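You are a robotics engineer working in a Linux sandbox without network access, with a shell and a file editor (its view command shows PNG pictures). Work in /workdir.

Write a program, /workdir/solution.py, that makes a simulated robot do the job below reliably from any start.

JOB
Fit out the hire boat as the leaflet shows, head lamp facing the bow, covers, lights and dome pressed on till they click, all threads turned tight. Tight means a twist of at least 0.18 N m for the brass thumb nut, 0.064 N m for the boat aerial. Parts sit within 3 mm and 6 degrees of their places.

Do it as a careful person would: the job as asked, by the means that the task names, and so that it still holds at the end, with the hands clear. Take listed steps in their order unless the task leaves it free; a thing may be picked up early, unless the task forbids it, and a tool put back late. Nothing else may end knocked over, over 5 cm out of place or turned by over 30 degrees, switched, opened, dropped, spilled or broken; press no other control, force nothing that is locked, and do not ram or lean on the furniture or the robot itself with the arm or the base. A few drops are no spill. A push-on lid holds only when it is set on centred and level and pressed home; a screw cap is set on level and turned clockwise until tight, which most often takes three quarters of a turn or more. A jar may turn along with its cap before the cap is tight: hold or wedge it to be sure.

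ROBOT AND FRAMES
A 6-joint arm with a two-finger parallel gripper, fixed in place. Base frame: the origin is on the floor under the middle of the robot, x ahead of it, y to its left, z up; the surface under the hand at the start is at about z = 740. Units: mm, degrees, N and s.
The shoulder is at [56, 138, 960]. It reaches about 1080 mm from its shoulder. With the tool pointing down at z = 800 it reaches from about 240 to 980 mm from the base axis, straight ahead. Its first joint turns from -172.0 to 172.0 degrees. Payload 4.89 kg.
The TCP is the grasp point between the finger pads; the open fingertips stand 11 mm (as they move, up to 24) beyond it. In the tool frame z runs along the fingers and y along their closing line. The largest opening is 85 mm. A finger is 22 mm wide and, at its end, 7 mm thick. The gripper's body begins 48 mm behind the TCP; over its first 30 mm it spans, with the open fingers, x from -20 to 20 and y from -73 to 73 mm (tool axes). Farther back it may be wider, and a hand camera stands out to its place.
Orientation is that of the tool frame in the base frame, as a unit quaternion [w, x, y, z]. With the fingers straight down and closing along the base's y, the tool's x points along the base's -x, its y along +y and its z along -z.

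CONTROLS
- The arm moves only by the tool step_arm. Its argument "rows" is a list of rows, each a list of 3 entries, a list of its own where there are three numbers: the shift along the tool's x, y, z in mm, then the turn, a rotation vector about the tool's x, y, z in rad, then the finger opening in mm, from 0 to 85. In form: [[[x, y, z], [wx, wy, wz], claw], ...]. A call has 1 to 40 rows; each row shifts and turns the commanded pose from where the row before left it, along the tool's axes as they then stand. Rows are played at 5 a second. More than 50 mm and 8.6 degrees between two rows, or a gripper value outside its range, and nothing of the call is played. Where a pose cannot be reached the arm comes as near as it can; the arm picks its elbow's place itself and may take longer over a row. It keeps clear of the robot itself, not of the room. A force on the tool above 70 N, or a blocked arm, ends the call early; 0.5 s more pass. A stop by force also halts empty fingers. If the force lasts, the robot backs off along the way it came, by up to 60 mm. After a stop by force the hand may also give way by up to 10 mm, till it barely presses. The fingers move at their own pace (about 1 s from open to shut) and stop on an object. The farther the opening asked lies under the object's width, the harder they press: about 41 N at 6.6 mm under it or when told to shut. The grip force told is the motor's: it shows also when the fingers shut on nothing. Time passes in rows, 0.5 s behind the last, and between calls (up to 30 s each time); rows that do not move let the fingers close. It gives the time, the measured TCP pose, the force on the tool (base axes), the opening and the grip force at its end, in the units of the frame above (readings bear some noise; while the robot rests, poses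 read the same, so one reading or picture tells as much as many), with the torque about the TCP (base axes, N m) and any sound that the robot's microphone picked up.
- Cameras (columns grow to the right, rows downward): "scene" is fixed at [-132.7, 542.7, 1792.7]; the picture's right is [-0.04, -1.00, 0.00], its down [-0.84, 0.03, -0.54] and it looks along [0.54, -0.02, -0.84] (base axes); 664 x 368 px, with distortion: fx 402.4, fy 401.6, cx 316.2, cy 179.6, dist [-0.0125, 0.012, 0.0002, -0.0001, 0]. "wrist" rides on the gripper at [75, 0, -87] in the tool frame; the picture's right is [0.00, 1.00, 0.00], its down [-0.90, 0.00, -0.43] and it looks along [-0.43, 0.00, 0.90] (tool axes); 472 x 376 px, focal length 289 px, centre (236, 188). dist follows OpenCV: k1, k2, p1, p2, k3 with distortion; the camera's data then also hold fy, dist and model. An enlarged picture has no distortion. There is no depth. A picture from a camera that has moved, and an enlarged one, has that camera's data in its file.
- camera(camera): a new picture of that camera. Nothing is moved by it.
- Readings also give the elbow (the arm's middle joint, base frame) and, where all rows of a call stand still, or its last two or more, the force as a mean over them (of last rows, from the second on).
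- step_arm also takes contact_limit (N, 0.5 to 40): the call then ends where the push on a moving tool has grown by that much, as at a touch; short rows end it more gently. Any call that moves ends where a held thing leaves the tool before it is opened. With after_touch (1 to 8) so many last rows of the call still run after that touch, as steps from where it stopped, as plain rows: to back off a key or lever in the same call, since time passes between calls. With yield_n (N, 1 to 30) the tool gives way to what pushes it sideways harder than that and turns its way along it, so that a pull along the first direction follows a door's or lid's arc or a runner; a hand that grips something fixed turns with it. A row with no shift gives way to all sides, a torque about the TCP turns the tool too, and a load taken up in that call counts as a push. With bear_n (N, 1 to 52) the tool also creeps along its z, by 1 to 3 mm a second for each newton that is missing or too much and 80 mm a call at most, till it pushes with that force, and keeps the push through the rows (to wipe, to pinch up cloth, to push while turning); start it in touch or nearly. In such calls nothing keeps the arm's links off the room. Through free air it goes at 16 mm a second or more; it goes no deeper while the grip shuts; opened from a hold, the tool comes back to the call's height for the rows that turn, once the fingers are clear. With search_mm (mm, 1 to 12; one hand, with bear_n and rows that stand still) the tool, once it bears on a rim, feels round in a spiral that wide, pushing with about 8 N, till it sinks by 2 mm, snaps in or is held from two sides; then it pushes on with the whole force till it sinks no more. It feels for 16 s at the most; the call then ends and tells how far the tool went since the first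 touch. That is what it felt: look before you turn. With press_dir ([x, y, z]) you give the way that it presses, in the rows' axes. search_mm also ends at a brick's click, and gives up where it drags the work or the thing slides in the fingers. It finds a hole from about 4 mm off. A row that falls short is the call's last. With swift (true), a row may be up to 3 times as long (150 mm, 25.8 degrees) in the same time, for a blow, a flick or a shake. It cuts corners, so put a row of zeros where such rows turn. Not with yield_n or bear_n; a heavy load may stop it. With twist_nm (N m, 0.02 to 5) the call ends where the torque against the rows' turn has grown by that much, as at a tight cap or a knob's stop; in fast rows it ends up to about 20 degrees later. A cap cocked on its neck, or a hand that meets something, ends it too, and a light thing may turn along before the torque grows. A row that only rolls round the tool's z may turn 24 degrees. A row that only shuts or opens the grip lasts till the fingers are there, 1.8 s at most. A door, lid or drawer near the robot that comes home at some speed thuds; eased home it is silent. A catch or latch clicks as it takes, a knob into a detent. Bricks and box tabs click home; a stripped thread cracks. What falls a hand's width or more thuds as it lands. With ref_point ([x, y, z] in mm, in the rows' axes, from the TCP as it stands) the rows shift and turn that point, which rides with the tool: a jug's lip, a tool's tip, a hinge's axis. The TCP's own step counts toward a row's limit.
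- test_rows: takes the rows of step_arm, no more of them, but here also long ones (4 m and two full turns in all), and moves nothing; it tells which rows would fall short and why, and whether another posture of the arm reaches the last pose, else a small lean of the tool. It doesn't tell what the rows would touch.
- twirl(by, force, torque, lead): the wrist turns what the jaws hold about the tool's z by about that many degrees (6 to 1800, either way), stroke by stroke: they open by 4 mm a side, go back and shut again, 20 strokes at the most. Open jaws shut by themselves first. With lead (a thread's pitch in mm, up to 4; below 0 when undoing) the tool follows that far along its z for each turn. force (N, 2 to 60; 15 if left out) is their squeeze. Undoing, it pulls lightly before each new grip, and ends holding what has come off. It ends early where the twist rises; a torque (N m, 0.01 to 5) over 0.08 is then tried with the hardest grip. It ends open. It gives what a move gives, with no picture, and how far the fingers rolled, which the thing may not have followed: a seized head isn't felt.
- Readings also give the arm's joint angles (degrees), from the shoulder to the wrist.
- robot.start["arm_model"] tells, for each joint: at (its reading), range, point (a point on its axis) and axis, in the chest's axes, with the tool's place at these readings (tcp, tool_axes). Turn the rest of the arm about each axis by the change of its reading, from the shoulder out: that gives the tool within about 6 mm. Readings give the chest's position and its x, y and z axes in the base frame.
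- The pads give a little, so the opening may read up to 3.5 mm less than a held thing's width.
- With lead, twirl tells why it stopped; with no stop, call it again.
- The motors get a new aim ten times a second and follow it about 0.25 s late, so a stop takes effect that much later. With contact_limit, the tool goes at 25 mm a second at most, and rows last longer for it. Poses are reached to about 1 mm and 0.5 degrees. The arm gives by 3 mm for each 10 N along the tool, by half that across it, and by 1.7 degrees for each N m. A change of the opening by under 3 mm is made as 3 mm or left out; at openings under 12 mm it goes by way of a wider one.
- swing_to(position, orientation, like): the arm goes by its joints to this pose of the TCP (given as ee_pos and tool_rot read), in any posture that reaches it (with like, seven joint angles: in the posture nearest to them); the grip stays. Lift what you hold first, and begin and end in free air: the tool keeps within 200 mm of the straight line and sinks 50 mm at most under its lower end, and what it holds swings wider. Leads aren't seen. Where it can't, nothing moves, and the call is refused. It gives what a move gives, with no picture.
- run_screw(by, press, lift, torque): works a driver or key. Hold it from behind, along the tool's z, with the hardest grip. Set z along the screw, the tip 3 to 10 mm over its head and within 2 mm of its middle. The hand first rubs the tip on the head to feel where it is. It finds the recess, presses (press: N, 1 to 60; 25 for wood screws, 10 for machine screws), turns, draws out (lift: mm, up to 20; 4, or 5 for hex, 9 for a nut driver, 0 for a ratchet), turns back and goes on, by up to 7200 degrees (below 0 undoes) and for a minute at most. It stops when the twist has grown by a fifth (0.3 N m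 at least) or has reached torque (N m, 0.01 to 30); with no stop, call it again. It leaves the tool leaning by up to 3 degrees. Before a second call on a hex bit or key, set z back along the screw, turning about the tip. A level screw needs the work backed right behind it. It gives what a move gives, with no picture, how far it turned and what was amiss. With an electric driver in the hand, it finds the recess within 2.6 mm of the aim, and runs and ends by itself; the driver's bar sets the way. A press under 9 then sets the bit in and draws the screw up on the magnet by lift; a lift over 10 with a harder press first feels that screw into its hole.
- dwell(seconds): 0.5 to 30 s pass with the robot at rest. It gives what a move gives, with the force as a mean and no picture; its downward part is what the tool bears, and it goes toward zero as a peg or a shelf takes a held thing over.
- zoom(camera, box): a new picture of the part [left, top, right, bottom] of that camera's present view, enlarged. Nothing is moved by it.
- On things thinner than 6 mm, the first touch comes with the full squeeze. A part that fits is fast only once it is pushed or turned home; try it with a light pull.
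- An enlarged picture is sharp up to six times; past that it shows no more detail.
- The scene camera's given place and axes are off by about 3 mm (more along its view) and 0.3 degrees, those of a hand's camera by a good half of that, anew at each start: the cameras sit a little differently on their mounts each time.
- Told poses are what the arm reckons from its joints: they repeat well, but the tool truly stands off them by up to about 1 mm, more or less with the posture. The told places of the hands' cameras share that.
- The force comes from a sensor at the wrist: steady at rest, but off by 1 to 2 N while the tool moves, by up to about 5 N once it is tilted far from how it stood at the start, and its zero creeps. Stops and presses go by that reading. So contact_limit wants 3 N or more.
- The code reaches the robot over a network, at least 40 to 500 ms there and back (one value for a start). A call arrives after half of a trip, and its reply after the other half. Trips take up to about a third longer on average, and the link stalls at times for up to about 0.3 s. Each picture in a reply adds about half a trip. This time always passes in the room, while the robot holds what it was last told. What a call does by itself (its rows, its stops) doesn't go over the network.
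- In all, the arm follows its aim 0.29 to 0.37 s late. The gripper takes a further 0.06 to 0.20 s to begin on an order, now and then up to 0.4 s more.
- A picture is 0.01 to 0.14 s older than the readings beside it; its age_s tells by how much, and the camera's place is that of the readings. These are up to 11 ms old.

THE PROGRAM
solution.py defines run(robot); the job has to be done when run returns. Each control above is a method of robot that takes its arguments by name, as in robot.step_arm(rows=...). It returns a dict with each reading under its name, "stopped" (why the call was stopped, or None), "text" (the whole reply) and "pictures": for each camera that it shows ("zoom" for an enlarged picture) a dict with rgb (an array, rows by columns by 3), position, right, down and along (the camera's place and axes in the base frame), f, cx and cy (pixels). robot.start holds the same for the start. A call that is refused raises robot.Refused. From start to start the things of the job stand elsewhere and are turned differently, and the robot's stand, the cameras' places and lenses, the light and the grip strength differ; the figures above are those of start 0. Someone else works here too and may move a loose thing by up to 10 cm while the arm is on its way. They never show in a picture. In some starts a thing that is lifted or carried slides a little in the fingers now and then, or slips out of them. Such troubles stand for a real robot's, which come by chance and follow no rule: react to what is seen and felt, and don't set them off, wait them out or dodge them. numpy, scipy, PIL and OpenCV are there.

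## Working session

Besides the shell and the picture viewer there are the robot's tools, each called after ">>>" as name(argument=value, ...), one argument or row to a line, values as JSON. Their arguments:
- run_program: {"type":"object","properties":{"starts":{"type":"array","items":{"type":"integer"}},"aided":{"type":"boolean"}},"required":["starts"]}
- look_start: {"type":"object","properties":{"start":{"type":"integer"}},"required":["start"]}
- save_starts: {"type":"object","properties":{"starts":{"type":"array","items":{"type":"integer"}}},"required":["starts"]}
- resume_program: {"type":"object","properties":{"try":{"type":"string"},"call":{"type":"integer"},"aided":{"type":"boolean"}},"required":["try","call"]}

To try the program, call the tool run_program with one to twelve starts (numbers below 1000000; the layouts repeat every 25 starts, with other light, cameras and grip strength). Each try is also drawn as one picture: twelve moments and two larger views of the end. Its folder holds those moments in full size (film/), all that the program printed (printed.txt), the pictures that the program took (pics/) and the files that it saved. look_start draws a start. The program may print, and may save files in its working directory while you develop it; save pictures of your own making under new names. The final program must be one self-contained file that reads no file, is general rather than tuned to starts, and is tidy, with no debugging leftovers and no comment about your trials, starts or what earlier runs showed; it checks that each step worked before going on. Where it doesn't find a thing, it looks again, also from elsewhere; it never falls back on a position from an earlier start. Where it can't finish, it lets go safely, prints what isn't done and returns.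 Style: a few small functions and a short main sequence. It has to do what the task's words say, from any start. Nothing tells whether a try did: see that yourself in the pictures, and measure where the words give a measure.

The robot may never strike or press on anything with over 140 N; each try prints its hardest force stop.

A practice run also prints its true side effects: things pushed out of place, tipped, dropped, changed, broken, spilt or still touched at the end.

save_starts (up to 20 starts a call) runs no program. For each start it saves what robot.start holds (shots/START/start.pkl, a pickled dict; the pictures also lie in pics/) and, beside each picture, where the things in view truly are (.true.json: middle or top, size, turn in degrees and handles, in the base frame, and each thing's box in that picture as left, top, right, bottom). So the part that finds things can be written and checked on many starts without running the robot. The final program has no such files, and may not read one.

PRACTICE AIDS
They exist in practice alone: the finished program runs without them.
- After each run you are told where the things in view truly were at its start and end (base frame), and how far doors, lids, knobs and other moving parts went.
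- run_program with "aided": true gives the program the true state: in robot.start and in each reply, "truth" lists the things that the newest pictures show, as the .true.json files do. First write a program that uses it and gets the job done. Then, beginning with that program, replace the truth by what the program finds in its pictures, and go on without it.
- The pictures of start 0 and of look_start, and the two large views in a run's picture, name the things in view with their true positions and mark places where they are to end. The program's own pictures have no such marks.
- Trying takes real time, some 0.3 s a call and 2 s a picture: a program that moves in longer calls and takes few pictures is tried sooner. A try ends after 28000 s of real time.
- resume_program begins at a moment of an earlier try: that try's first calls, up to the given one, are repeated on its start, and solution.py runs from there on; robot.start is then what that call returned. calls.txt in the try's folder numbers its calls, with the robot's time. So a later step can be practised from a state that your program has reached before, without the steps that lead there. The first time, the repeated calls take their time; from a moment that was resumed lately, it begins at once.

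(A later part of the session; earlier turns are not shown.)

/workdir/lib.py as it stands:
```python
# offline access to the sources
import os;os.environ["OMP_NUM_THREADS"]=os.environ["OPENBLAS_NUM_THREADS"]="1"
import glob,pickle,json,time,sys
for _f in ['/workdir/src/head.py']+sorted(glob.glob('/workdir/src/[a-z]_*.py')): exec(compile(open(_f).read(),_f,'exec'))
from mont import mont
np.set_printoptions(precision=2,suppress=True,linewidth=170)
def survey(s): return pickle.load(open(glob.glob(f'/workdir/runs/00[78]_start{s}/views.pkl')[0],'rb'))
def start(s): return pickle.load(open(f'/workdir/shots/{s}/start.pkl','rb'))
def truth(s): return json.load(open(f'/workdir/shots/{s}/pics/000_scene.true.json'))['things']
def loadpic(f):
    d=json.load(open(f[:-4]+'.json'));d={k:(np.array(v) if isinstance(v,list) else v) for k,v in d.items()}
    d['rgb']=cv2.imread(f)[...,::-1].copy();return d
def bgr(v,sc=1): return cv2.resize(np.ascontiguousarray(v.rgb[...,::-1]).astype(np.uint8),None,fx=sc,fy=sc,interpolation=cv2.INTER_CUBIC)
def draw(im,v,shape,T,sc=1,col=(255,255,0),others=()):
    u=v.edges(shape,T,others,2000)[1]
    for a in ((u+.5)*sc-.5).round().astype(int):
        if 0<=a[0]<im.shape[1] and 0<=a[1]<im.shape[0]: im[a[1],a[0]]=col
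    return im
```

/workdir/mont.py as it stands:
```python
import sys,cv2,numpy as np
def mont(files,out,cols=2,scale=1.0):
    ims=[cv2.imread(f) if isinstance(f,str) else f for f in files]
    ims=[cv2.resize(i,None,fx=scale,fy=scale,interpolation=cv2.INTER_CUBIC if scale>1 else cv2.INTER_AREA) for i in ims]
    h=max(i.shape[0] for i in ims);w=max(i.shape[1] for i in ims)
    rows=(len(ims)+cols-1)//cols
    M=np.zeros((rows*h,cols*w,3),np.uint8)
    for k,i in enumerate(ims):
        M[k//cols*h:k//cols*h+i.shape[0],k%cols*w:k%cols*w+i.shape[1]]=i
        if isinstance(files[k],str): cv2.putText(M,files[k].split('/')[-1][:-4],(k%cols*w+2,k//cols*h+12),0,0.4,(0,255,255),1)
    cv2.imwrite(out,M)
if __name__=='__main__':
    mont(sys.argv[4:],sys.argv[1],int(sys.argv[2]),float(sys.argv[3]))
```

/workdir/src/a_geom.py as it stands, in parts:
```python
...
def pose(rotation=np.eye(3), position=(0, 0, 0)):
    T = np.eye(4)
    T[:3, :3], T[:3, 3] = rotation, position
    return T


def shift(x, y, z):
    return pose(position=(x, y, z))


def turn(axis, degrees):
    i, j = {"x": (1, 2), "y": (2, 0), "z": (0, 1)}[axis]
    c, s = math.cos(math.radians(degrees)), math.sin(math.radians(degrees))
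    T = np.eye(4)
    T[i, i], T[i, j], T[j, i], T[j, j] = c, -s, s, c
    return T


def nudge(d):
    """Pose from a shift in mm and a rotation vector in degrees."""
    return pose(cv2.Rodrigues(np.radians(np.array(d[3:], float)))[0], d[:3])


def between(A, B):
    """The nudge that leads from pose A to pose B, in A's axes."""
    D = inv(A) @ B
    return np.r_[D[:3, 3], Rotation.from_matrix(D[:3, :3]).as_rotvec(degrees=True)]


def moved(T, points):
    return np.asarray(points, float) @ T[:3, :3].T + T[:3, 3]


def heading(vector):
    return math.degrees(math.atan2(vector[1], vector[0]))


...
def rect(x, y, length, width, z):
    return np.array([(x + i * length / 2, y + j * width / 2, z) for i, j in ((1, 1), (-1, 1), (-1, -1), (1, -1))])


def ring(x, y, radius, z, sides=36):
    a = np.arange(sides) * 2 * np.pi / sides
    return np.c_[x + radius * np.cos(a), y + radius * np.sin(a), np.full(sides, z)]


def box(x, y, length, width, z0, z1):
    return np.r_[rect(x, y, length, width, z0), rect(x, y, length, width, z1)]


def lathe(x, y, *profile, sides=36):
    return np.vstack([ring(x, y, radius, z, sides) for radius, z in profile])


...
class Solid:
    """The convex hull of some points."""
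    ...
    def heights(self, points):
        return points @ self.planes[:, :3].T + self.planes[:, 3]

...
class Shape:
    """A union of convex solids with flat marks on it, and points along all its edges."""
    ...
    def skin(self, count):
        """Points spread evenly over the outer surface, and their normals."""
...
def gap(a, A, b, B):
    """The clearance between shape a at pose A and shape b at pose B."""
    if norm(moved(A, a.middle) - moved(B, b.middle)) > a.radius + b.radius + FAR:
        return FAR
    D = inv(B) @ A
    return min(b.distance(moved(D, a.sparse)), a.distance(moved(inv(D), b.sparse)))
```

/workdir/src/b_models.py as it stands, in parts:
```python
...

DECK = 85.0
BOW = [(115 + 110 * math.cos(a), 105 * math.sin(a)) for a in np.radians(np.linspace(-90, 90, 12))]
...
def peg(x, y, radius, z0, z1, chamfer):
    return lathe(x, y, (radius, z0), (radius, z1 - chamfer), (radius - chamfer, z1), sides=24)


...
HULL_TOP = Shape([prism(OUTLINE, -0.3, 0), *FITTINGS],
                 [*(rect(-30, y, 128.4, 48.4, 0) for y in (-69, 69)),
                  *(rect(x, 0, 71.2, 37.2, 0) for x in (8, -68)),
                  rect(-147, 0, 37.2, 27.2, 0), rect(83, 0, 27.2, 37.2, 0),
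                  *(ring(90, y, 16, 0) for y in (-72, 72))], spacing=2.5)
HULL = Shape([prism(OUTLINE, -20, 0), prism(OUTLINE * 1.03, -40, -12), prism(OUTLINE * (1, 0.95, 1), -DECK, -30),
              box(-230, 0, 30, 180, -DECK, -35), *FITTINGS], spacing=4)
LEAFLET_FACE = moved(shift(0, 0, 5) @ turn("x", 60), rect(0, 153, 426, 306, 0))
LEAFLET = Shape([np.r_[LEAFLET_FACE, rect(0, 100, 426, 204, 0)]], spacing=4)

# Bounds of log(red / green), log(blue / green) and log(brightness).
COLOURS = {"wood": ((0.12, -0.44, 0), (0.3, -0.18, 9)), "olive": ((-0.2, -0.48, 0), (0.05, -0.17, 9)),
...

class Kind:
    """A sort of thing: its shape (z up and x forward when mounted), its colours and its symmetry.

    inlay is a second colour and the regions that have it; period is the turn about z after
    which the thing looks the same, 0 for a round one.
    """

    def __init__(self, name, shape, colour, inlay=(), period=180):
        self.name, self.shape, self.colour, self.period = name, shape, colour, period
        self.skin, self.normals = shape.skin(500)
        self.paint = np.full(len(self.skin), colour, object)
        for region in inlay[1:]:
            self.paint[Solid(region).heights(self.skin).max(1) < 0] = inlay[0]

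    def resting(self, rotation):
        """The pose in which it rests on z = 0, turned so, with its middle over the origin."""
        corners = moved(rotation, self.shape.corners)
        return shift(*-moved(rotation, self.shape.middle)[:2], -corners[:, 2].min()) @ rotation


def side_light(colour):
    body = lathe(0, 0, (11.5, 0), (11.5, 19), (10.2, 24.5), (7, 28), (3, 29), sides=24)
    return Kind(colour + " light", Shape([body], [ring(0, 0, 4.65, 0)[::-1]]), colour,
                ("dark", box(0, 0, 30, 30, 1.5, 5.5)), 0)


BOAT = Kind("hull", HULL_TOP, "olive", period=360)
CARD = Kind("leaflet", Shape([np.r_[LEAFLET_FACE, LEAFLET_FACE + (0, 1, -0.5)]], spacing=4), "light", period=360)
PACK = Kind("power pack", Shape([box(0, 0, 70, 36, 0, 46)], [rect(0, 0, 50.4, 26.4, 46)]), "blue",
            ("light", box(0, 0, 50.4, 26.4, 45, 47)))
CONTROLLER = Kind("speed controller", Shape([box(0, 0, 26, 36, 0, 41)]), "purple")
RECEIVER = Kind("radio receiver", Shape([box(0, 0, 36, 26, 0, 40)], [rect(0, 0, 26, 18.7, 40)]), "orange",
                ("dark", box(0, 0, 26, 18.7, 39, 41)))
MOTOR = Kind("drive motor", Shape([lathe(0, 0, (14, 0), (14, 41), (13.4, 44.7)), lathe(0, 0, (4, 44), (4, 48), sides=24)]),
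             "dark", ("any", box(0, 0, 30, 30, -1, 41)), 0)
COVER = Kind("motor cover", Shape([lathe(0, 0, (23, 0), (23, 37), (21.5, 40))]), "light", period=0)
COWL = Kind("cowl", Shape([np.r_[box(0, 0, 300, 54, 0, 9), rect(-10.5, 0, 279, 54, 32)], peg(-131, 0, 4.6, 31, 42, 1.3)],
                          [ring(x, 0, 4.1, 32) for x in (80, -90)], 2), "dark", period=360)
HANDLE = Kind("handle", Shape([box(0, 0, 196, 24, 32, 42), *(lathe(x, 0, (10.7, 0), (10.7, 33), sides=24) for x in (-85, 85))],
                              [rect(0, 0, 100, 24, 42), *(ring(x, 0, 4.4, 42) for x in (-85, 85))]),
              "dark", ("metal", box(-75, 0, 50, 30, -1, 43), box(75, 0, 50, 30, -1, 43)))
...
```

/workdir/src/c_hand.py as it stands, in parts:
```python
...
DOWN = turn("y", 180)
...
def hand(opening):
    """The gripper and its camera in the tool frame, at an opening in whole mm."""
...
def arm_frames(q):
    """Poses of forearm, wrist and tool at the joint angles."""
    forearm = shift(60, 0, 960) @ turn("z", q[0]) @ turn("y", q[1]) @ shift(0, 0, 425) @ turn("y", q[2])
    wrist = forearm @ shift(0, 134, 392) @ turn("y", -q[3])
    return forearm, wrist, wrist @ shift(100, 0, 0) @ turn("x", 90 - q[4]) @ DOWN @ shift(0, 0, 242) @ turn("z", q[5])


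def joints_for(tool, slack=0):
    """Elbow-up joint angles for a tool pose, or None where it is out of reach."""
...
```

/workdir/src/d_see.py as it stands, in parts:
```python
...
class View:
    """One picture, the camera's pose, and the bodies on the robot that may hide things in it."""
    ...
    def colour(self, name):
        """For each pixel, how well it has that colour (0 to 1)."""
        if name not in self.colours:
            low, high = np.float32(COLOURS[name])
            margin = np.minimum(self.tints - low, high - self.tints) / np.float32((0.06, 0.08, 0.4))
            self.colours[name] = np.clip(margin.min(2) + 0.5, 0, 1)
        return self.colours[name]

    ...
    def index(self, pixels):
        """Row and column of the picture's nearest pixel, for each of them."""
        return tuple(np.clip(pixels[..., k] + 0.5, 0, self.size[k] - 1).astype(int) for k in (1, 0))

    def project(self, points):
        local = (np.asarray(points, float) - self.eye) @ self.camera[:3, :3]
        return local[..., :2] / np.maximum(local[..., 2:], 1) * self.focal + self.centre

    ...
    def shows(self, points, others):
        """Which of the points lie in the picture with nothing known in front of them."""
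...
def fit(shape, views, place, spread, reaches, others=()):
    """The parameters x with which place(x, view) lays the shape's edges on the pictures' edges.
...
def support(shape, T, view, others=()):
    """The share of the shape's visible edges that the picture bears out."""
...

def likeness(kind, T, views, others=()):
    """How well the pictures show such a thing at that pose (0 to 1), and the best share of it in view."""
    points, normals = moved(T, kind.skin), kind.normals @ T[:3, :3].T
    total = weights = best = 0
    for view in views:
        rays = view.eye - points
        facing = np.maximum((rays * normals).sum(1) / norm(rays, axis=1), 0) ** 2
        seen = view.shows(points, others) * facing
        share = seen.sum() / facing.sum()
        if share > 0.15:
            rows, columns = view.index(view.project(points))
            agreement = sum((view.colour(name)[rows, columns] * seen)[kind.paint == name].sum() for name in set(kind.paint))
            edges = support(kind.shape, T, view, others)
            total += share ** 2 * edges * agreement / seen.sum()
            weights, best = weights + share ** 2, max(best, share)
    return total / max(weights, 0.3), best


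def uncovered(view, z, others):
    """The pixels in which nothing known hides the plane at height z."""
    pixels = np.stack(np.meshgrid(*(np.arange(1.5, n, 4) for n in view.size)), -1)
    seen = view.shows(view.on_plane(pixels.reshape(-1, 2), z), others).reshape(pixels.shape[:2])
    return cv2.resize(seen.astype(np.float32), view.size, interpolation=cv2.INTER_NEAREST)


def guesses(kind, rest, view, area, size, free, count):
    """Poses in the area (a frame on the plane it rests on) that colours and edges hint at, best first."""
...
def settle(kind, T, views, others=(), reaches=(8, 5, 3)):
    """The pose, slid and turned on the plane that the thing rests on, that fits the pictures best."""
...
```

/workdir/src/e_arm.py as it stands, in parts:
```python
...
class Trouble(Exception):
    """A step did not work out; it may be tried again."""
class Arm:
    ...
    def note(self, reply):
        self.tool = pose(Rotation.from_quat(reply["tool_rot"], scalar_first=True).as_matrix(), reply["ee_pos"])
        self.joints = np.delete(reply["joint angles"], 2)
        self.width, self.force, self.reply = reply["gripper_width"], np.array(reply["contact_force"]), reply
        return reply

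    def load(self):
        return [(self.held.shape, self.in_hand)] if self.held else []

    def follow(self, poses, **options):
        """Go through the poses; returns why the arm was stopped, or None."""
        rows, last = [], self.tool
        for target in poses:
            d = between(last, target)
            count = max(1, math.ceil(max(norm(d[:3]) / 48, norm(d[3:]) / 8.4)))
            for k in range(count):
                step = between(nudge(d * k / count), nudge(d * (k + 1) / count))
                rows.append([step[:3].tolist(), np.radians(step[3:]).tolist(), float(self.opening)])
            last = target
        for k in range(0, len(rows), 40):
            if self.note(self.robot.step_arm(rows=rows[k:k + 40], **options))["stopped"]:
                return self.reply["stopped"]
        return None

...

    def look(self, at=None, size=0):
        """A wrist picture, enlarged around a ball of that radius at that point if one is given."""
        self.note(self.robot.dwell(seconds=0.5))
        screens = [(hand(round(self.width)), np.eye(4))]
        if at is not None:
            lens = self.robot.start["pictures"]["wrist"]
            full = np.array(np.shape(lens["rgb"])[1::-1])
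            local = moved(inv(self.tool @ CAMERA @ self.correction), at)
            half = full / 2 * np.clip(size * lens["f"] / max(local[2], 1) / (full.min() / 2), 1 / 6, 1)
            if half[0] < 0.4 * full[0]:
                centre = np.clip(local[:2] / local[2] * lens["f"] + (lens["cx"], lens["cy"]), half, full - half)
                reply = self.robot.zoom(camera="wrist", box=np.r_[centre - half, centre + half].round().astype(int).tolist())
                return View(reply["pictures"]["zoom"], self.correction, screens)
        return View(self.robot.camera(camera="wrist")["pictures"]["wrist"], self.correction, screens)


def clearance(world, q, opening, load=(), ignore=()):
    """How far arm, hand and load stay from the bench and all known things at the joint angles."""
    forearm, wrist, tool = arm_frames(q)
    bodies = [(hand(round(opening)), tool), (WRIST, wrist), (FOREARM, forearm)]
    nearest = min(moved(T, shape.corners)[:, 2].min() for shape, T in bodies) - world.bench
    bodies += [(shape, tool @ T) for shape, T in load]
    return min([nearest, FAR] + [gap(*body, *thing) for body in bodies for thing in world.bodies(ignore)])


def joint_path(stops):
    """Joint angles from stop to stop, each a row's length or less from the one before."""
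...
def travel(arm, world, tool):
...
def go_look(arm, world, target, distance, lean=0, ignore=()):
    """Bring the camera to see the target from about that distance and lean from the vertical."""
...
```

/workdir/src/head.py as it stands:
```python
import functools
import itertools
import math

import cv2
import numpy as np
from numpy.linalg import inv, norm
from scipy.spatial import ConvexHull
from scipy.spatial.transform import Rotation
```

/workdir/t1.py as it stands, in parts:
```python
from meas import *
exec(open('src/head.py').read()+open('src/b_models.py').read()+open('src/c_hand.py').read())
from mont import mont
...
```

View /workdir/tmp/a.png

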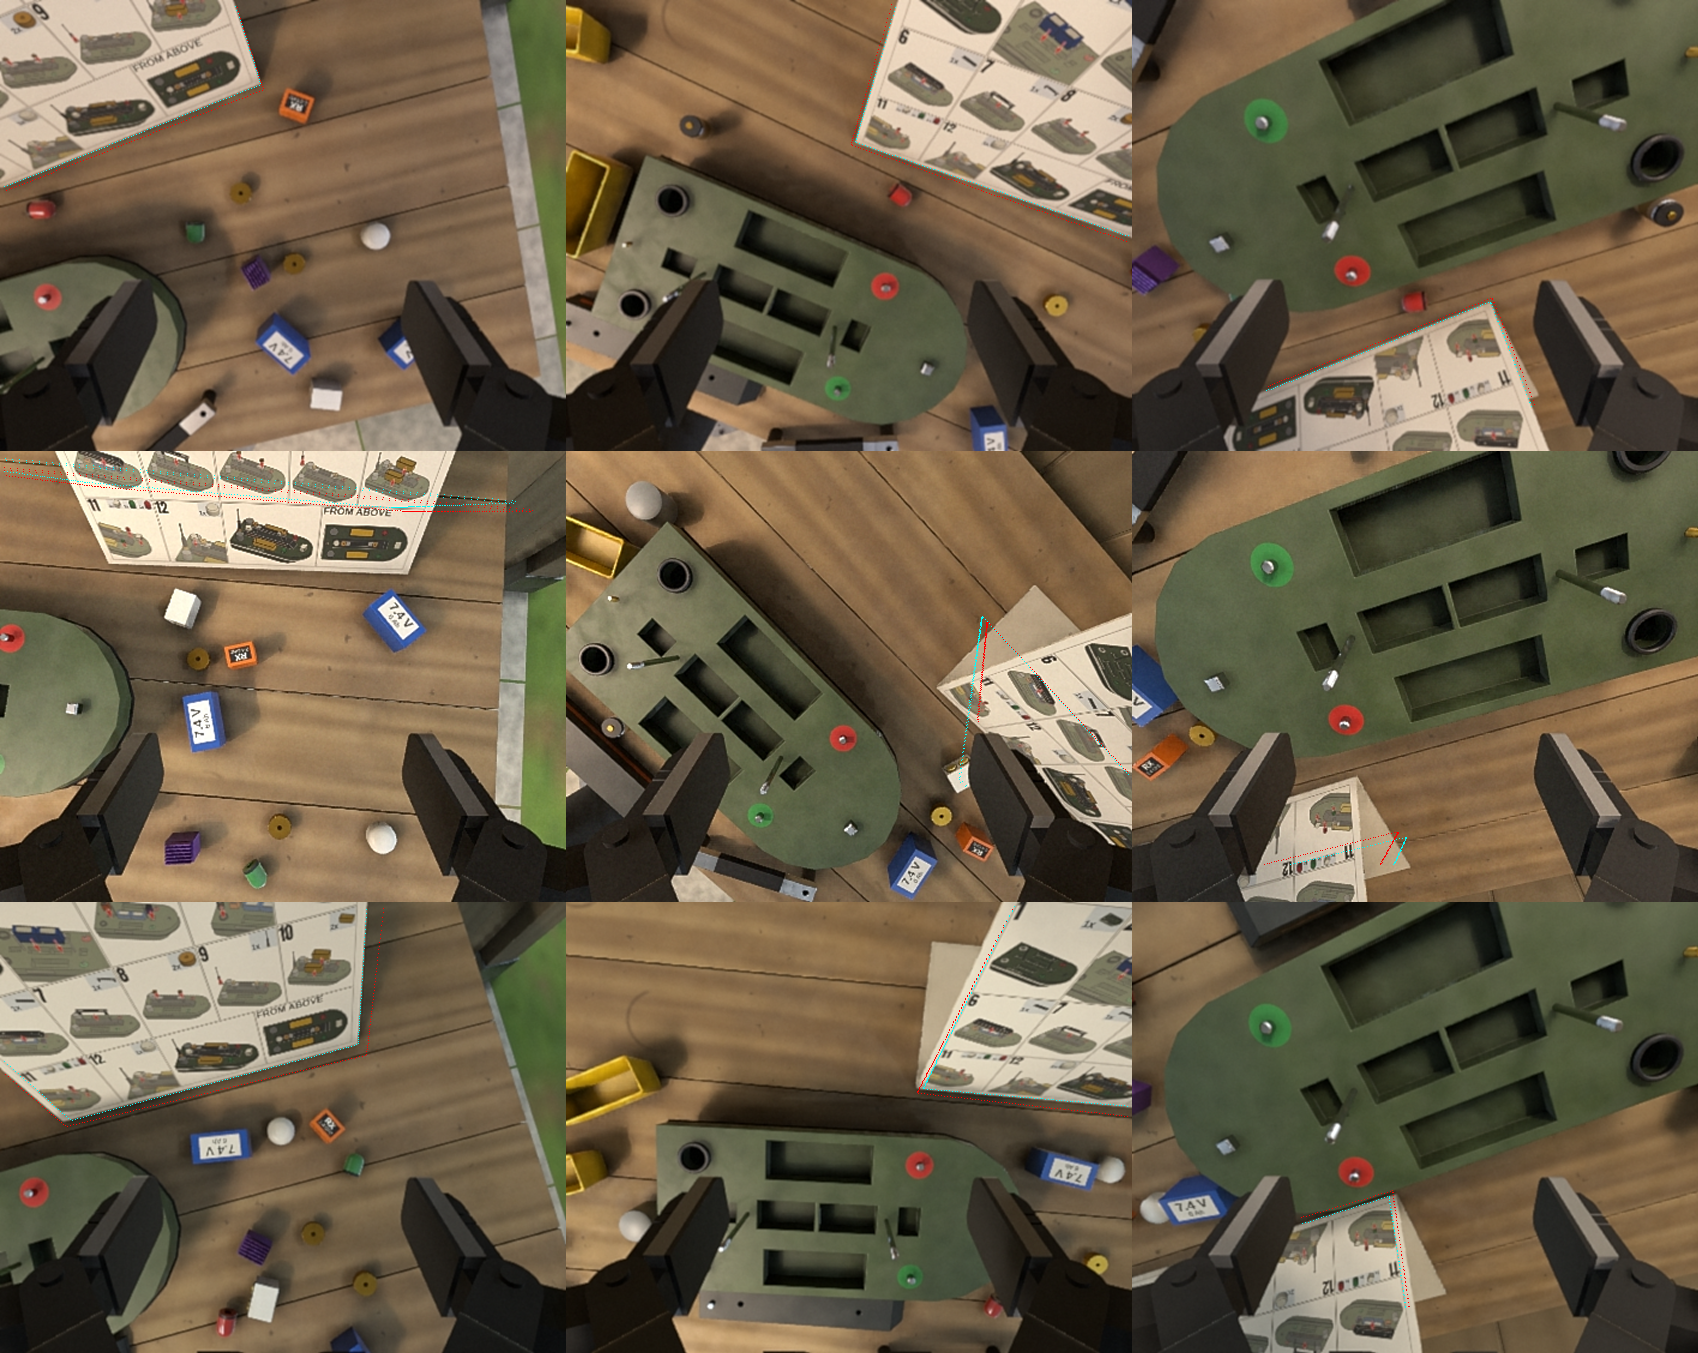

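```bash
cd /workdir; python3 - <<'E'
s=open('src/b_models.py').read()
a=s.index('LEAFLET_FACE =');b=s.index('# Bounds of')
s=s[:a]+'''LEAN = shift(0, 0, 5) @ turn("x", 60)
LEAFLET = Shape([np.r_[moved(LEAN, rect(0, 153, 426, 306, 0)), rect(0, 100, 426, 204, 0)]], spacing=4)


'''+s[b:]
a=s.index('CARD =');b=s.index('PACK =')
s=s[:a]+'''CARD = Kind("leaflet", Shape([moved(LEAN, box(0, 153, 426, 306, -1, 0)), box(0, 105, 426, 198, 0, 1)],
                             [moved(LEAN, rect(0, 153, 412, 294, 0))], 4), "light", period=360)
'''+s[b:]
open('src/b_models.py','w').write(s)
s=open('src/d_see.py').read()
a=s.index('def likeness');b=s.index('def uncovered')
s=s[:a]+'''def spill(kind, T, view):
    """How much of the thing's main colour lies in a band just outside its outline (0 to 1)."""
    covered = np.zeros(view.size[::-1], np.uint8)
    for solid in kind.shape.solids:
        cv2.fillConvexPoly(covered, cv2.convexHull(view.project(moved(T, solid.corners)).round().astype(np.int32)), 1)
    width = max(2, round(max(1.5, kind.shape.radius / 40) * view.focal / norm(moved(T, kind.shape.middle) - view.eye)))
    near, far = (cv2.dilate(covered, np.ones((2 * n + 1,) * 2)) for n in (width // 2, 2 * width))
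    return cv2.mean(view.colour(kind.colour), far - near)[0]


def likeness(kind, T, views, others=(),dbg=None):
    """How well the pictures show such a thing at that pose (0 to 1), and the best share of it in view."""
    points, normals = moved(T, kind.skin), kind.normals @ T[:3, :3].T
    total = weights = best = 0
    for view in views:
        rays = view.eye - points
        facing = np.maximum((rays * normals).sum(1) / norm(rays, axis=1), 0) ** 2
        seen = view.shows(points, others) * facing
        share = seen.sum() / facing.sum()
        if share > 0.15:
            pixels = view.index(view.project(points))
            agreement = sum((view.colour(name)[pixels] * seen)[kind.paint == name].sum() for name in set(kind.paint))
            if dbg is not None and share>.8: dbg.append((support(kind.shape, T, view, others), agreement / seen.sum(), 1 - spill(kind, T, view)))
            total += share ** 2 * support(kind.shape, T, view, others) * agreement / seen.sum() * (1 - spill(kind, T, view))
            weights, best = weights + share ** 2, max(best, share)
    return total / max(weights, 0.3), best


'''+s[b:]
open('src/d_see.py','w').write(s)
E
cat > c6.py <<'E'
from lib import *
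import collections
cal=pickle.load(open('tmp/cal.pkl','rb'));ims=[]
K={k.name:k for k in list(globals().values()) if isinstance(k,Kind)}
D=collections.defaultdict(list)
for s in range(12):
    H,E=cal[s];v=View(start(s)['pictures']['scene']);V=[View(p,E,[(hand(85),np.eye(4))]) for k,p in survey(s)]
    G=guesses(CARD,np.eye(4),v,H@shift(0,0,-85),(1400,900),uncovered(v,740,[(HULL,H)]),6)
    G=[settle(CARD,U,[v],[(HULL,H)],(25,15,8)) for U in G];L=[likeness(CARD,U,[v],[(HULL,H)])[0] for U in G];C=G[np.argmax(L)]
    C2=settle(CARD,C,V,[(HULL,H)],(25,15,8,4))
    def place(x,_=None): return C2@nudge([x[0],x[1],x[2],x[3],0,x[4]])@np.diag([1+x[5]/100,1+x[6]/100,1+x[6]/100,1])
    x=fit(CARD.shape,V,place,(20,20,5,5,5,5,5),(8,5,4),[(HULL,H)])
    print(s,np.round(L,2),between(C,C2)[[0,1,5]],round(likeness(CARD,C2,V,[(HULL,H)])[0],2),x)
    got=pickle.load(open(f'tmp/det{s}.pkl','rb'))[1]
    for l,n,T in got:
        likeness(K[n],T,V,[(HULL,H),(LEAFLET,C2)]+[(K[m].shape,U) for _,m,U in got if U is not T],D[n])
for n,a in D.items(): print(n,len(a),*np.percentile(a,(5,50),axis=0))
E
python3 c6.py
```

```text
0 [0.7  0.24 0.14 0.16 0.13 0.15] [-2.86 -2.19 -0.5 ] 0.48 [ 0.46  0.47 -1.55  1.24  0.27  0.28 22.68]
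1 [0.53 0.13 0.11 0.2  0.27 0.19] [ 5.5   6.19 -0.42] 0.5 [ 0.71  0.42 -1.81  0.88  0.06  0.44 17.35]
2 [0.55 0.12 0.16 0.17 0.09 0.13] [5.34 1.89 0.64] 0.47 [-3.47 -2.39 -0.27 -0.21 -0.68 -1.4  -1.62]
3 [0.46 0.14 0.14 0.18 0.14 0.1 ] [5.45 4.35 1.76] 0.39 [ 0.86  0.65 -3.73  2.63  0.56 -0.02 -1.08]
4 [0.54 0.16 0.27 0.21 0.2  0.23] [14.48  5.23 -0.21] 0.44 [ 1.04  0.23 -0.25  1.18 -0.07  0.62 -5.65]
5 [0.46 0.14 0.11 0.2  0.19 0.2 ] [ 3.49 11.74  0.57] 0.57 [-0.09  1.11 -2.8   1.35 -0.06  0.05 10.52]
6 [0.55 0.19 0.1  0.26 0.17 0.1 ] [ 9.07 11.32 -1.03] 0.58 [ 0.52 -0.34  0.98 -0.29  0.06  0.33  2.32]
7 [0.58 0.11 0.22 0.15 0.22 0.18] [11.4  -6.18 -0.08] 0.51 [ 0.71  0.35 -2.52 -1.34 -0.14  0.26 -0.69]
8 [0.41 0.11 0.11 0.17 0.08 0.17] [-1.19  6.98  0.64] 0.47 [ 0.83  2.62  0.3  -0.61 -0.04  0.18 -2.44]
9 [0.46 0.14 0.11 0.2  0.14 0.09] [14.99  1.33 -0.08] 0.47 [ 0.12  0.77 -2.13  1.78 -0.05  0.39 12.18]
10 [0.52 0.18 0.15 0.21 0.21 0.3 ] [15.48 11.29 -0.13] 0.39 [ -0.58   4.77  -8.4   13.18  -1.13   0.46 -13.11]
11 [0.4  0.11 0.11 0.2  0.13 0.05] [6.49 6.53 0.01] 0.5 [ 0.16  1.05 -2.16  1.76  0.05  0.32 12.99]
dome 31 [0.84 0.9  0.97] [0.97 0.99 1.  ]
thumb nut 63 [0.77 0.91 0.99] [0.87 0.97 1.  ]
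hopper 48 [0.68 0.84 0.86] [0.82 0.97 0.97]
power pack 35 [0.77 0.88 0.99] [0.84 0.94 1.  ]
handle 34 [0.78 0.66 0.88] [0.89 0.91 0.97]
motor cover 46 [0.75 0.74 0.99] [0.83 0.96 1.  ]
cowl 19 [0.76 0.53 0.8 ] [0.92 0.94 0.97]
speed controller 34 [0.55 0.85 1.  ] [0.69 0.93 1.  ]
drive motor 48 [0.73 0.6  0.92] [0.84 0.7  1.  ]
head lamp 20 [0.58 0.7  0.8 ] [0.81 0.98 0.96]
aerial 12 [0.37 0.42 0.03] [0.77 0.88 0.99]
radio receiver 27 [0.73 0.63 0.95] [0.85 0.73 1.  ]
red light 32 [0.65 0.4  1.  ] [0.82 0.7  1.  ]
green light 23 [0.65 0.55 1.  ] [0.84 0.65 1.  ]
```

```bash
cd /workdir; python3 - <<'E'
s=open('src/d_see.py').read()
s=s.replace(",dbg=None","").replace("            if dbg is not None and share>.8: dbg.append((support(kind.shape, T, view, others), agreement / seen.sum(), 1 - spill(kind, T, view)))\n","")
open('src/d_see.py','w').write(s)
E
python3 - <<'E'
from lib import *
cal=pickle.load(open('/workdir/tmp/cal.pkl','rb'))
for s in range(12):
    H=cal[s][0];r=[]
    for p in ((-207,0,120+40),(-115,0,98+40),(55,0,98+40),(178,0,70),(-177,67,80),(-177,-67,80),(90,72,60),(-30,0,28+89+15)):
        P=moved(H,p);ok=joints_for(shift(*P)@turn('z',heading(P))@DOWN) is not None
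        r.append(f"{norm(P[:2]-(60,0)):.0f}{'' if ok else '!'}")
    print(s,*r)
print(len(hand(40).sparse),len(HULL.sparse),len(COWL.shape.sparse))
E
cat runs/008_start0/calls.txt | head -20; grep -n "" runs/004_start0/printed.txt | head -20 | cut -c1-400
```

```text
0 669 655 662 693 729 597 739 653
1 649 643 667 709 712 579 746 650
2 713 691 682 701 770 640 756 681
3 720 711 724 758 782 649 802 712
4 599 603 646 701 666 532 726 619
5 660 665 707 760 727 593 787 681
6 552 537 552 593 611 480 630 538
7 709 690 688 712 636 767 622 684
8 743 744 776 820 809 675 855 755
9 712 696 698 726 771 640 775 692
10 701 704 741 790 768 634 821 718
11 677 663 669 699 737 605 746 660
1432 3173 608
1 2.3 s step_arm
2 3.4 s dwell
3 3.5 s camera
4 7.4 s step_arm
5 8.5 s dwell
6 8.6 s camera
7 15.4 s step_arm
8 16.6 s dwell
9 16.7 s camera
10 18.7 s step_arm
11 19.8 s dwell
12 19.9 s camera
13 22.6 s step_arm
14 23.7 s dwell
15 23.8 s camera
16 26.9 s step_arm
17 28.0 s dwell
18 28.1 s camera
19 31.7 s step_arm
20 32.8 s dwell
1:[[  -1.     -0.     -0.    551.97]
2: [   0.      1.     -0.    141.66]
3: [   0.     -0.     -1.   1117.5 ]
4: [   0.      0.      0.      1.  ]] [[  -1.     0.     0.   551.8]
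5: [   0.     1.     0.   149. ]
6: [   0.     0.    -1.  1117.7]
7: [   0.     0.     0.     1. ]]
8:8 real 1.7 sim 2.5 err [-0.02  0.57  0.77] [ 0.17  0.1  -0.05] fk [-1.51  6.71 -0.57] [-0.12 -0.04 -0.04] [ 31.2  46.2  29.8  51.1  96.2 -12.5] None []
9:clock: 2.5
10:ee_pos: [582.8, 442.6, 1088.5]
11:tool_rot: [-0.204, -0.374, 0.901, -0.086]
12:contact_force: [-1.2, -0.7, -1.1]
13:torque: [0.04, -0.13, 0.03]
14:gripper_width: 85.2
15:gripper_force: 0.0
16:joint angles: [31.2, 46.2, 0.0, 29.8, 51.1, 96.2, -12.5]
17:elbow: [319.0, 165.1, 1254.1]
18:joints allow a turn about the tool's z of: [180.0, -160.0]
19:chest position: [0.0, 0.1, 960.0]
20:chest axes: [[1.0, 0.0001, 0.0], [-0.0001, 1.0, 0.0], [0.0, 0.0, 1.0]]
```

```bash
cd /workdir; python3 - <<'E'
s=open('src/head.py').read()
s=s.replace("import functools\n","import collections\nimport functools\n")
open('src/head.py','w').write(s)
s=open('src/b_models.py').read()
a=s.index('class Kind:')
s=s[:a]+'''class Kind:
    """A sort of thing: its shape (z up and x forward when mounted), colours, symmetry and grips.

    inlay is a second colour and the regions that have it. period is the turn about z after which
    the thing looks the same, 0 for a round one. A grip is a height and the widths there along y and x.
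    """

    def __init__(self, name, shape, colour, inlay=(), period=180, grips=(), rest=np.eye(4)):
        self.name, self.shape, self.colour, self.period, self.grips, self.rest = name, shape, colour, period, grips, rest
        self.skin, self.normals = shape.skin(500)
        self.paint = np.full(len(self.skin), colour, object)
        for region in inlay[1:]:
            self.paint[Solid(region).heights(self.skin).max(1) < 0] = inlay[0]

    def resting(self, rotation):
        """The pose in which it rests on z = 0, turned so, with its middle over the origin."""
        corners = moved(rotation, self.shape.corners)
        return shift(*-moved(rotation, self.shape.middle)[:2], -corners[:, 2].min()) @ rotation


def side_light(colour):
    body = lathe(0, 0, (11.5, 0), (11.5, 19), (10.2, 24.5), (7, 28), (3, 29), sides=24)
    return Kind(colour + " light", Shape([body], [ring(0, 0, 4.65, 0)[::-1]]), colour,
                ("dark", box(0, 0, 30, 30, 1.5, 5.5)), 0, [(14, 23)], turn("y", 90))


BOAT = Kind("hull", HULL_TOP, "olive", period=360)
CARD = Kind("leaflet", Shape([moved(LEAN, box(0, 153, 426, 306, -1, 0)), box(0, 105, 426, 198, 0, 1)],
                             [moved(LEAN, rect(0, 153, 412, 294, 0))], 4), "light", period=360)
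PACK = Kind("power pack", Shape([box(0, 0, 70, 36, 0, 46)], [rect(0, 0, 50.4, 26.4, 46)]),
            "blue", ("light", box(0, 0, 50.4, 26.4, 45, 47)), 180, [(37, 36, 70)])
CONTROLLER = Kind("speed controller", Shape([box(0, 0, 26, 36, 0, 41)]), "purple", (), 180, [(31, 36, 26)])
RECEIVER = Kind("radio receiver", Shape([box(0, 0, 36, 26, 0, 40)], [rect(0, 0, 26, 18.7, 40)]),
                "orange", ("dark", box(0, 0, 26, 18.7, 39, 41)), 180, [(31, 26, 36)])
MOTOR = Kind("drive motor", Shape([lathe(0, 0, (14, 0), (14, 41), (13.4, 44.7)), lathe(0, 0, (4, 44), (4, 48), sides=24)]),
             "dark", ("any", box(0, 0, 30, 30, -1, 41)), 0, [(36, 28)])
COVER = Kind("motor cover", Shape([lathe(0, 0, (23, 0), (23, 37), (21.5, 40))]), "light", (), 0, [(24, 46)])
COWL = Kind("cowl", Shape([np.r_[box(0, 0, 300, 54, 0, 9), rect(-10.5, 0, 279, 54, 32)], peg(-131, 0, 4.6, 31, 42, 1.3)],
                          [ring(x, 0, 4.1, 32) for x in (80, -90)], 2), "dark", (), 360, [(17, 54)])
HANDLE = Kind("handle", Shape([box(0, 0, 196, 24, 32, 42), *(lathe(x, 0, (10.7, 0), (10.7, 33), sides=24) for x in (-85, 85))],
                              [rect(0, 0, 100, 24, 42), *(ring(x, 0, 4.4, 42) for x in (-85, 85))]),
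              "dark", ("metal", box(-75, 0, 50, 30, -1, 43), box(75, 0, 50, 30, -1, 43)), 180, [(37, 24)])
NUT = Kind("thumb nut", Shape([lathe(0, 0, (14.8, 4), (14.8, 17)), lathe(0, 0, (8, 0), (8, 5))], [ring(0, 0, 3.3, 17)]),
           "brass", (), 0, [(12, 29.6)])
AERIAL = Kind("aerial", Shape([lathe(0, 0, (12, 0), (12, 16), (8.9, 20.5), sides=24),
                               lathe(0, 0, (8.9, 20), (8.9, 70.5), (3.2, 81), sides=24),
                               lathe(0, 0, (3, 80), (3, 146), sides=12), lathe(0, 0, (4, 145), (4, 155), sides=12)]),
              "dark", ("any", box(0, 0, 30, 30, -1, 20.5)), 0, [(112, 6), (45, 17.8)])
HOPPER = Kind("hopper", Shape([np.r_[rect(0, 0, 120.5, 43, 0), rect(0, 0, 129.4, 49.4, 55)]], [rect(0, 0, 124.4, 44.4, 55)]),
              "yellow", (), 180, [(47, 49.4)])
LAMP = Kind("head lamp", Shape([box(0, 0, 28, 40, 0, 30)]), "light", (), 180, [(18, 40)])
GREEN, RED = side_light("green"), side_light("red")
DOME = Kind("dome", Shape([lathe(0, 0, (18, 0), (18, 15), (16, 20), (11, 23), (4, 24))]), "light", (), 0, [(12, 36)])

# The leaflet's steps: the part, its seat on the hull, how far above the seat it first engages, and how it is fixed.
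Step = collections.namedtuple("Step", "kind seat entry click twist", defaults=(False, 0))
STEPS = [Step(PACK, (8, 0, -24), 24), Step(PACK, (-68, 0, -24), 24),
         Step(CONTROLLER, (83, 0, -20), 20), Step(RECEIVER, (-147, 0, -20), 20),
         Step(MOTOR, (-177, 67, -18), 27), Step(MOTOR, (-177, -67, -18), 27),
         Step(COVER, (-177, 67, 0), 30, click=True), Step(COVER, (-177, -67, 0), 30, click=True),
         Step(COWL, (-25, 0, 0), 90), Step(HANDLE, (-30, 0, 32), 58),
         Step(NUT, (55, 0, 74), 16, twist=0.18), Step(NUT, (-115, 0, 74), 16, twist=0.18),
         Step(AERIAL, (-207, 0, 0), 14, twist=0.064),
         Step(HOPPER, (-30, 69, -20), 20), Step(HOPPER, (-30, -69, -20), 20),
         Step(LAMP, (178, 0, 0), 12, click=True),
         Step(GREEN, (90, -72, 0), 11, click=True), Step(RED, (90, 72, 0), 11, click=True),
         Step(DOME, (-156, 0, 32), 10, click=True)]
'''
s=s.replace("DECK = 85.0","BENCH, DECK = 740.0, 85.0")
open('src/b_models.py','w').write(s)
s=open('src/e_arm.py').read()
s=s.replace('''    def follow(self, poses, **options):
        """Go through the poses; returns why the arm was stopped, or None."""''','''    def follow(self, poses, pace=48, **options):
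        """Go through the poses, by pace mm a row at the most; returns why the arm was stopped, or None."""''').replace("norm(d[:3]) / 48,","norm(d[:3]) / pace,")
s=s.replace("world.bench","BENCH")
s=s.replace('''    def look(self, at=None, size=0):''','''    def rest(self):
        if self.moving:
            self.note(self.robot.dwell(seconds=0.5))
        self.moving = False

    def look(self, at=None, size=0):''').replace('''        self.note(self.robot.dwell(seconds=0.5))
        screens''','''        self.rest()
        screens''').replace('''        return reply

''','''        self.moving = True
        return reply

''')
open('src/e_arm.py','w').write(s)
E
cat > src/f_world.py <<'E'
# ---------------------------------------------------------------- finding things

STAND = Shape([lathe(60, 0, (120, 700), (120, 1000), sides=12)], spacing=12)
WALL = Shape([box(0, 30, 1600, 60, 0, 700)], spacing=30)
TOPPLED = [turn("y", 90), turn("y", -90), turn("x", 90), turn("x", 180)]


class Thing:
    """A part: loose at a pose (None while that isn't known), or mounted at a seat in the hull's frame."""

    def __init__(self, kind):
        self.kind, self.shape = kind, kind.shape
        self.pose = self.seat = self.last_seen = None

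    def lose(self):
        if self.pose is not None:
            self.pose, self.last_seen = None, self.pose[:3, 3]


class World:
    """Where everything on the bench is believed to be."""

    def __init__(self):
        self.hull = self.card = self.area = None
        self.things, self.ground = [Thing(step.kind) for step in STEPS], []

    def loose(self):
        return [thing for thing in self.things if thing.pose is not None]

    def missing(self, held=None):
        return [thing for thing in self.things if thing.pose is None and thing.seat is None and thing is not held]

    def bodies(self, ignore=()):
        bodies = [(STAND, np.eye(4))]
        if self.hull is not None and BOAT not in ignore:
            bodies.append((HULL, self.hull))
        if self.card is not None and CARD not in ignore:
            behind = moved(inv(self.area) @ self.card, (0, 215, 0))[1]
            bodies += [(LEAFLET, self.card), (WALL, self.area @ shift(0, behind, 0))]
        return bodies + [(thing.shape, thing.pose if thing.seat is None else self.hull @ thing.seat) for thing in self.things
                         if thing not in ignore and (thing.pose is not None or thing.seat is not None)]


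def level(T, z):
    return shift(*T[:2, 3], z) @ turn("z", heading(T[:, 0]))


def best_match(kind, views, area, size, others):
    """The pose of a large thing that one of the pictures shows clearly, or None."""
    matches = [(0.33, None)]
    for view in views:
        for guess in guesses(kind, np.eye(4), view, area, size, uncovered(view, area[2, 3] + 1, others), 4):
            for T in (guess, guess @ turn("z", 180))[:1 + (kind is BOAT)]:
                T = settle(kind, T, [view], others, (25, 15, 8))
                matches.append((likeness(kind, T, [view], others)[0] - 0.17 * (kind is BOAT), T))
    return max(matches, key=lambda match: match[0])[1]


def overviews(arm):
    """Pictures of the whole bench: from the scene camera, then from both with the arm swung about at its height."""
    start = arm.joints
    for swing in (0, -30, 30, -60, 60):
        arm.follow([arm_frames(q)[2] for q in joint_path([arm.joints, start + (swing, 0, 0, 0, 0, 0)])])
        yield [arm.look(), View(arm.robot.camera(camera="scene")["pictures"]["scene"])]


def find_boat(arm, world):
    """Find the hull and the leaflet; the bench's frame has x along the hull and y away from the robot."""
    for views in overviews(arm):
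        if world.hull is None:
            world.hull = best_match(BOAT, views[::-1], shift(0, 0, BENCH + DECK), (2200, 2200), ())
        if world.hull is not None:
            world.area = level(world.hull, BENCH) @ turn("z", 180 * (world.hull[:2, 1] @ world.hull[:2, 3] < 0))
            world.card = best_match(CARD, views, world.area, (1400, 900), world.bodies())
        if world.card is not None:
            return
    raise Trouble("the hull or the leaflet can't be seen")


def calibrate(arm, world):
    """Learn how the hand's camera sits, from the hull seen under three rolls of the wrist."""
    above = shift(*world.hull[:3, 3] + (0, 0, 185)) @ turn("z", heading(world.hull[:, 3])) @ DOWN
    q, views = joints_for(above), []
    if q is None:
        raise Trouble("the hull is out of reach")
    for q[5] in (-120, 0, 120):
        travel(arm, world, arm_frames(q)[2])
        views.append(arm.look())
    hull = settle(BOAT, world.hull, views, (), (25, 15, 10))
    x = fit(HULL_TOP, views, lambda x, view: view.camera @ inv(nudge(x[6:])) @ inv(view.camera) @ hull @ nudge(x[:6]),
            (10, 10, 1, 0.2, 0.2, 3, 2, 2, 2, 0.3, 0.3, 0.3), (8, 5, 3, 2))
    world.hull, arm.correction = hull @ nudge(x[:6]), nudge(x[6:])


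def spot(world, views, held=None, toppled=False):
    """Give poses to those of the missing things that the pictures show."""
    missing, others, matches = world.missing(held), world.bodies(), []
    planes = [(world.area, (1440, 800))] + [(level(world.hull, BENCH + DECK), (450, 210))] * toppled
    for view, (area, size) in itertools.product(views, planes):
        free = uncovered(view, area[2, 3] + 2, others)
        for kind, count in collections.Counter(thing.kind for thing in missing).items():
            for rotation in [np.eye(4), *TOPPLED] if toppled else [kind.rest]:
                for T in guesses(kind, kind.resting(rotation), view, area, size, free, count + 2):
                    T = settle(kind, T, [view], others, (6, 4))
                    if likeness(kind, T, [view], others)[0] > 0.25:
                        T = settle(kind, T, views, others, (4, 3))
                        matches.append((likeness(kind, T, views, others)[0], kind, T))
    for _, kind, T in sorted(matches, key=lambda match: -match[0]):
        thing, others = next((thing for thing in world.missing(held) if thing.kind is kind), None), world.bodies()
        if thing and min(gap(kind.shape, T, *body) for body in others) > -3 and likeness(kind, T, views, others)[0] > 0.33:
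            thing.pose = T
            world.ground.append(T[:2, 3])


def review(world, view, held=None):
    """Follow the things in the picture that have been moved."""
    for thing in world.loose():
        score, share = likeness(thing.kind, thing.pose, [view], world.bodies([thing]))
        if share > 0.6 and score < 0.2:
            thing.lose()
    if world.missing(held):
        spot(world, [view], held)


def look_at(arm, world, target, distance, lean=0):
    """A picture of that place, or none where the camera can't get to see it."""
    try:
        go_look(arm, world, target, distance, lean)
    except Trouble:
        return []
    return [arm.look()]


def survey(arm, world):
    places = ((0, 190), (400, 130), (400, -130), (0, -190), (-400, -130), (-400, 130))
    views = [view for u, v in places for view in look_at(arm, world, moved(world.area, (u, v, 10)), 480)]
    world.card = settle(CARD, world.card, views, world.bodies([CARD]), (25, 15, 8, 4))
    spot(world, views)


def search(arm, world):
    """Look for the missing things: where they were last seen, then all over the bench."""
    places = [(thing.last_seen, distance, lean) for distance, lean in ((400, 0), (320, 30))
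              for thing in world.missing() if thing.last_seen is not None]
    places += [(moved(world.area, (u, v, 10)), 400, 0) for v, sign in ((-190, 1), (190, -1), (0, 1))
               for u in np.linspace(-520, 520, 5) * sign if u or v]
    for place in places:
        for view in look_at(arm, world, *place) if world.missing() else ():
            review(world, view)
            if any(thing.last_seen is not None for thing in world.missing()):
                spot(world, [view], toppled=True)
E
cat > c4.py <<'E'
from lib import *
cal=pickle.load(open('tmp/cal.pkl','rb'));TP=pickle.load(open('tmp/poses.pkl','rb'))
for s in map(int,sys.argv[1:]):
    H,E=cal[s];v=View(start(s)['pictures']['scene']);V=[View(p,E,[(hand(85),np.eye(4))]) for k,p in survey(s)][3:];t0=time.time()
    w=World();w.hull=H;w.area=level(H,BENCH)@turn('z',180*(H[:2,1]@H[:2,3]<0))
    w.card=best_match(CARD,[v],w.area,(1400,900),w.bodies())
    w.card=settle(CARD,w.card,V,w.bodies([CARD]),(25,15,8,4))
    spot(w,V)
    err=lambda k,T:min([norm(U[:2,3]-T[:2,3]) for n,U in TP[s] if n==k.name],default=-1)
    print(s,round(time.time()-t0,1),[t.kind.name for t in w.missing()],' '.join(f'{t.kind.name.split()[-1][:3]}{likeness(t.kind,t.pose,V,w.bodies([t]))[0]*100:.0f}'+('!!' if err(t.kind,t.pose)>3 else '') for t in w.loose()))
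    ims=[]
    for v in V:
        im=bgr(v,1.3)
        for t in w.loose(): draw(im,v,t.shape,t.pose,1.3)
        draw(im,v,CARD.shape,w.card,1.3,(0,0,255));ims.append(im)
    mont(ims,f'tmp/d{s}.png',3)
    pickle.dump((w.hull,w.card,w.area,[t.pose for t in w.things]),open(f'tmp/det{s}.pkl','wb'))
E
(python3 c4.py 0 1 2 3 4 5 > tmp/o1.txt 2>&1 &  python3 c4.py 6 7 8 9 10 11 > tmp/o2.txt 2>&1; wait); cat tmp/o1.txt tmp/o2.txt
```

```text
0 23.5 [] pac80 pac80 con61 rec57 mot59 mot55 cov79 cov71 cow64!! han73 nut86 nut82 aer56 hop79 hop62 lam72 lig62 lig56 dom98
1 25.6 ['aerial'] pac71 pac71 con64 rec61 mot53 mot53 cov81 cov71 cow81 han73 nut80 nut81 hop70 hop63 lam64 lig44 lig58 dom90
2 23.8 [] pac90 pac89 con58 rec65 mot60 mot53 cov84 cov76 cow67 han83 nut90 nut85 aer54 hop81 hop73 lam83 lig55 lig65 dom91
3 24.2 ['aerial'] pac89 pac83 con77 rec58 mot63 mot61 cov87 cov74 cow57 han73 nut92 nut83 hop84 hop77 lam77 lig60 lig53 dom92
4 25.0 ['aerial'] pac73 pac72 con66 rec62 mot56 mot50 cov75 cov61 cow75 han78 nut82 nut77 hop75!! hop74 lam61 lig61 lig51 dom86
5 23.7 [] pac87 pac87 con72 rec69 mot62 mot59 cov87 cov70 cow83 han88 nut89 nut86 aer76 hop86 hop72 lam84 lig61 lig55 dom98
6 26.2 ['aerial'] pac82 pac79 con62 rec60 mot59 mot58 cov76 cov74 cow75 han82 nut90 nut84 hop77 hop72 lam76 lig50 lig62 dom89
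7 22.3 [] pac86 pac80 con76 rec64 mot66 mot64 cov84 cov78 cow70 han79 nut84 nut51 aer52 hop77 hop73 lam76 lig61 lig60 dom86
8 22.9 ['aerial'] pac76 pac72 con66 rec60 mot59 mot54 cov78 cov77 cow87 han79 nut85 nut83 hop83 hop79 lam78 lig52 lig58 dom89
9 27.3 [] pac87 pac77 con72 rec63 mot66 mot64 cov85 cov71 cow85 han68 nut89 nut86 aer56 hop82 hop80 lam92 lig52 lig45 dom92
10 25.1 ['aerial'] pac73 pac62 con51 rec58 mot55 mot49 cov73 cov73 cow59 han70 nut79 nut78 hop74 hop64 lam59 lig49 lig36 dom93
11 22.9 [] pac79 pac76 con71 rec60 mot62 mot61 cov77 cov70 cow83 han71 nut88 nut85 aer54 hop81 hop80 lam73 lig54 lig64 dom92
```

```bash
cd /workdir; python3 - <<'E'
from lib import *
TP=pickle.load(open('tmp/poses.pkl','rb'))
for s,i in ((0,8),(4,13)):
    P=pickle.load(open(f'tmp/det{s}.pkl','rb'))[3][i];print(P[:3,3],heading(P[:,0]),[(U[:2,3],heading(U[:,0])) for n,U in TP[s] if n==STEPS[i].kind.name])
ims=[]
for s in (1,3,4,6,8,10):
    im=cv2.imread(f'tmp/d{s}.png');h=im.shape[0]//2;w=im.shape[1]//3
    ims.append(im[h:h+h*3//4,w:])
mont(ims,'tmp/a.png',2,.78)
E
```

```text
[342.47 381.87 740.  ] 133.18733671760893 [(array([338., 388.]), 133.0)]
[352.76 663.54 740.  ] 141.07166691540814 [(array([474., 554.]), 26.0), (array([351., 661.]), 141.0)]
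```

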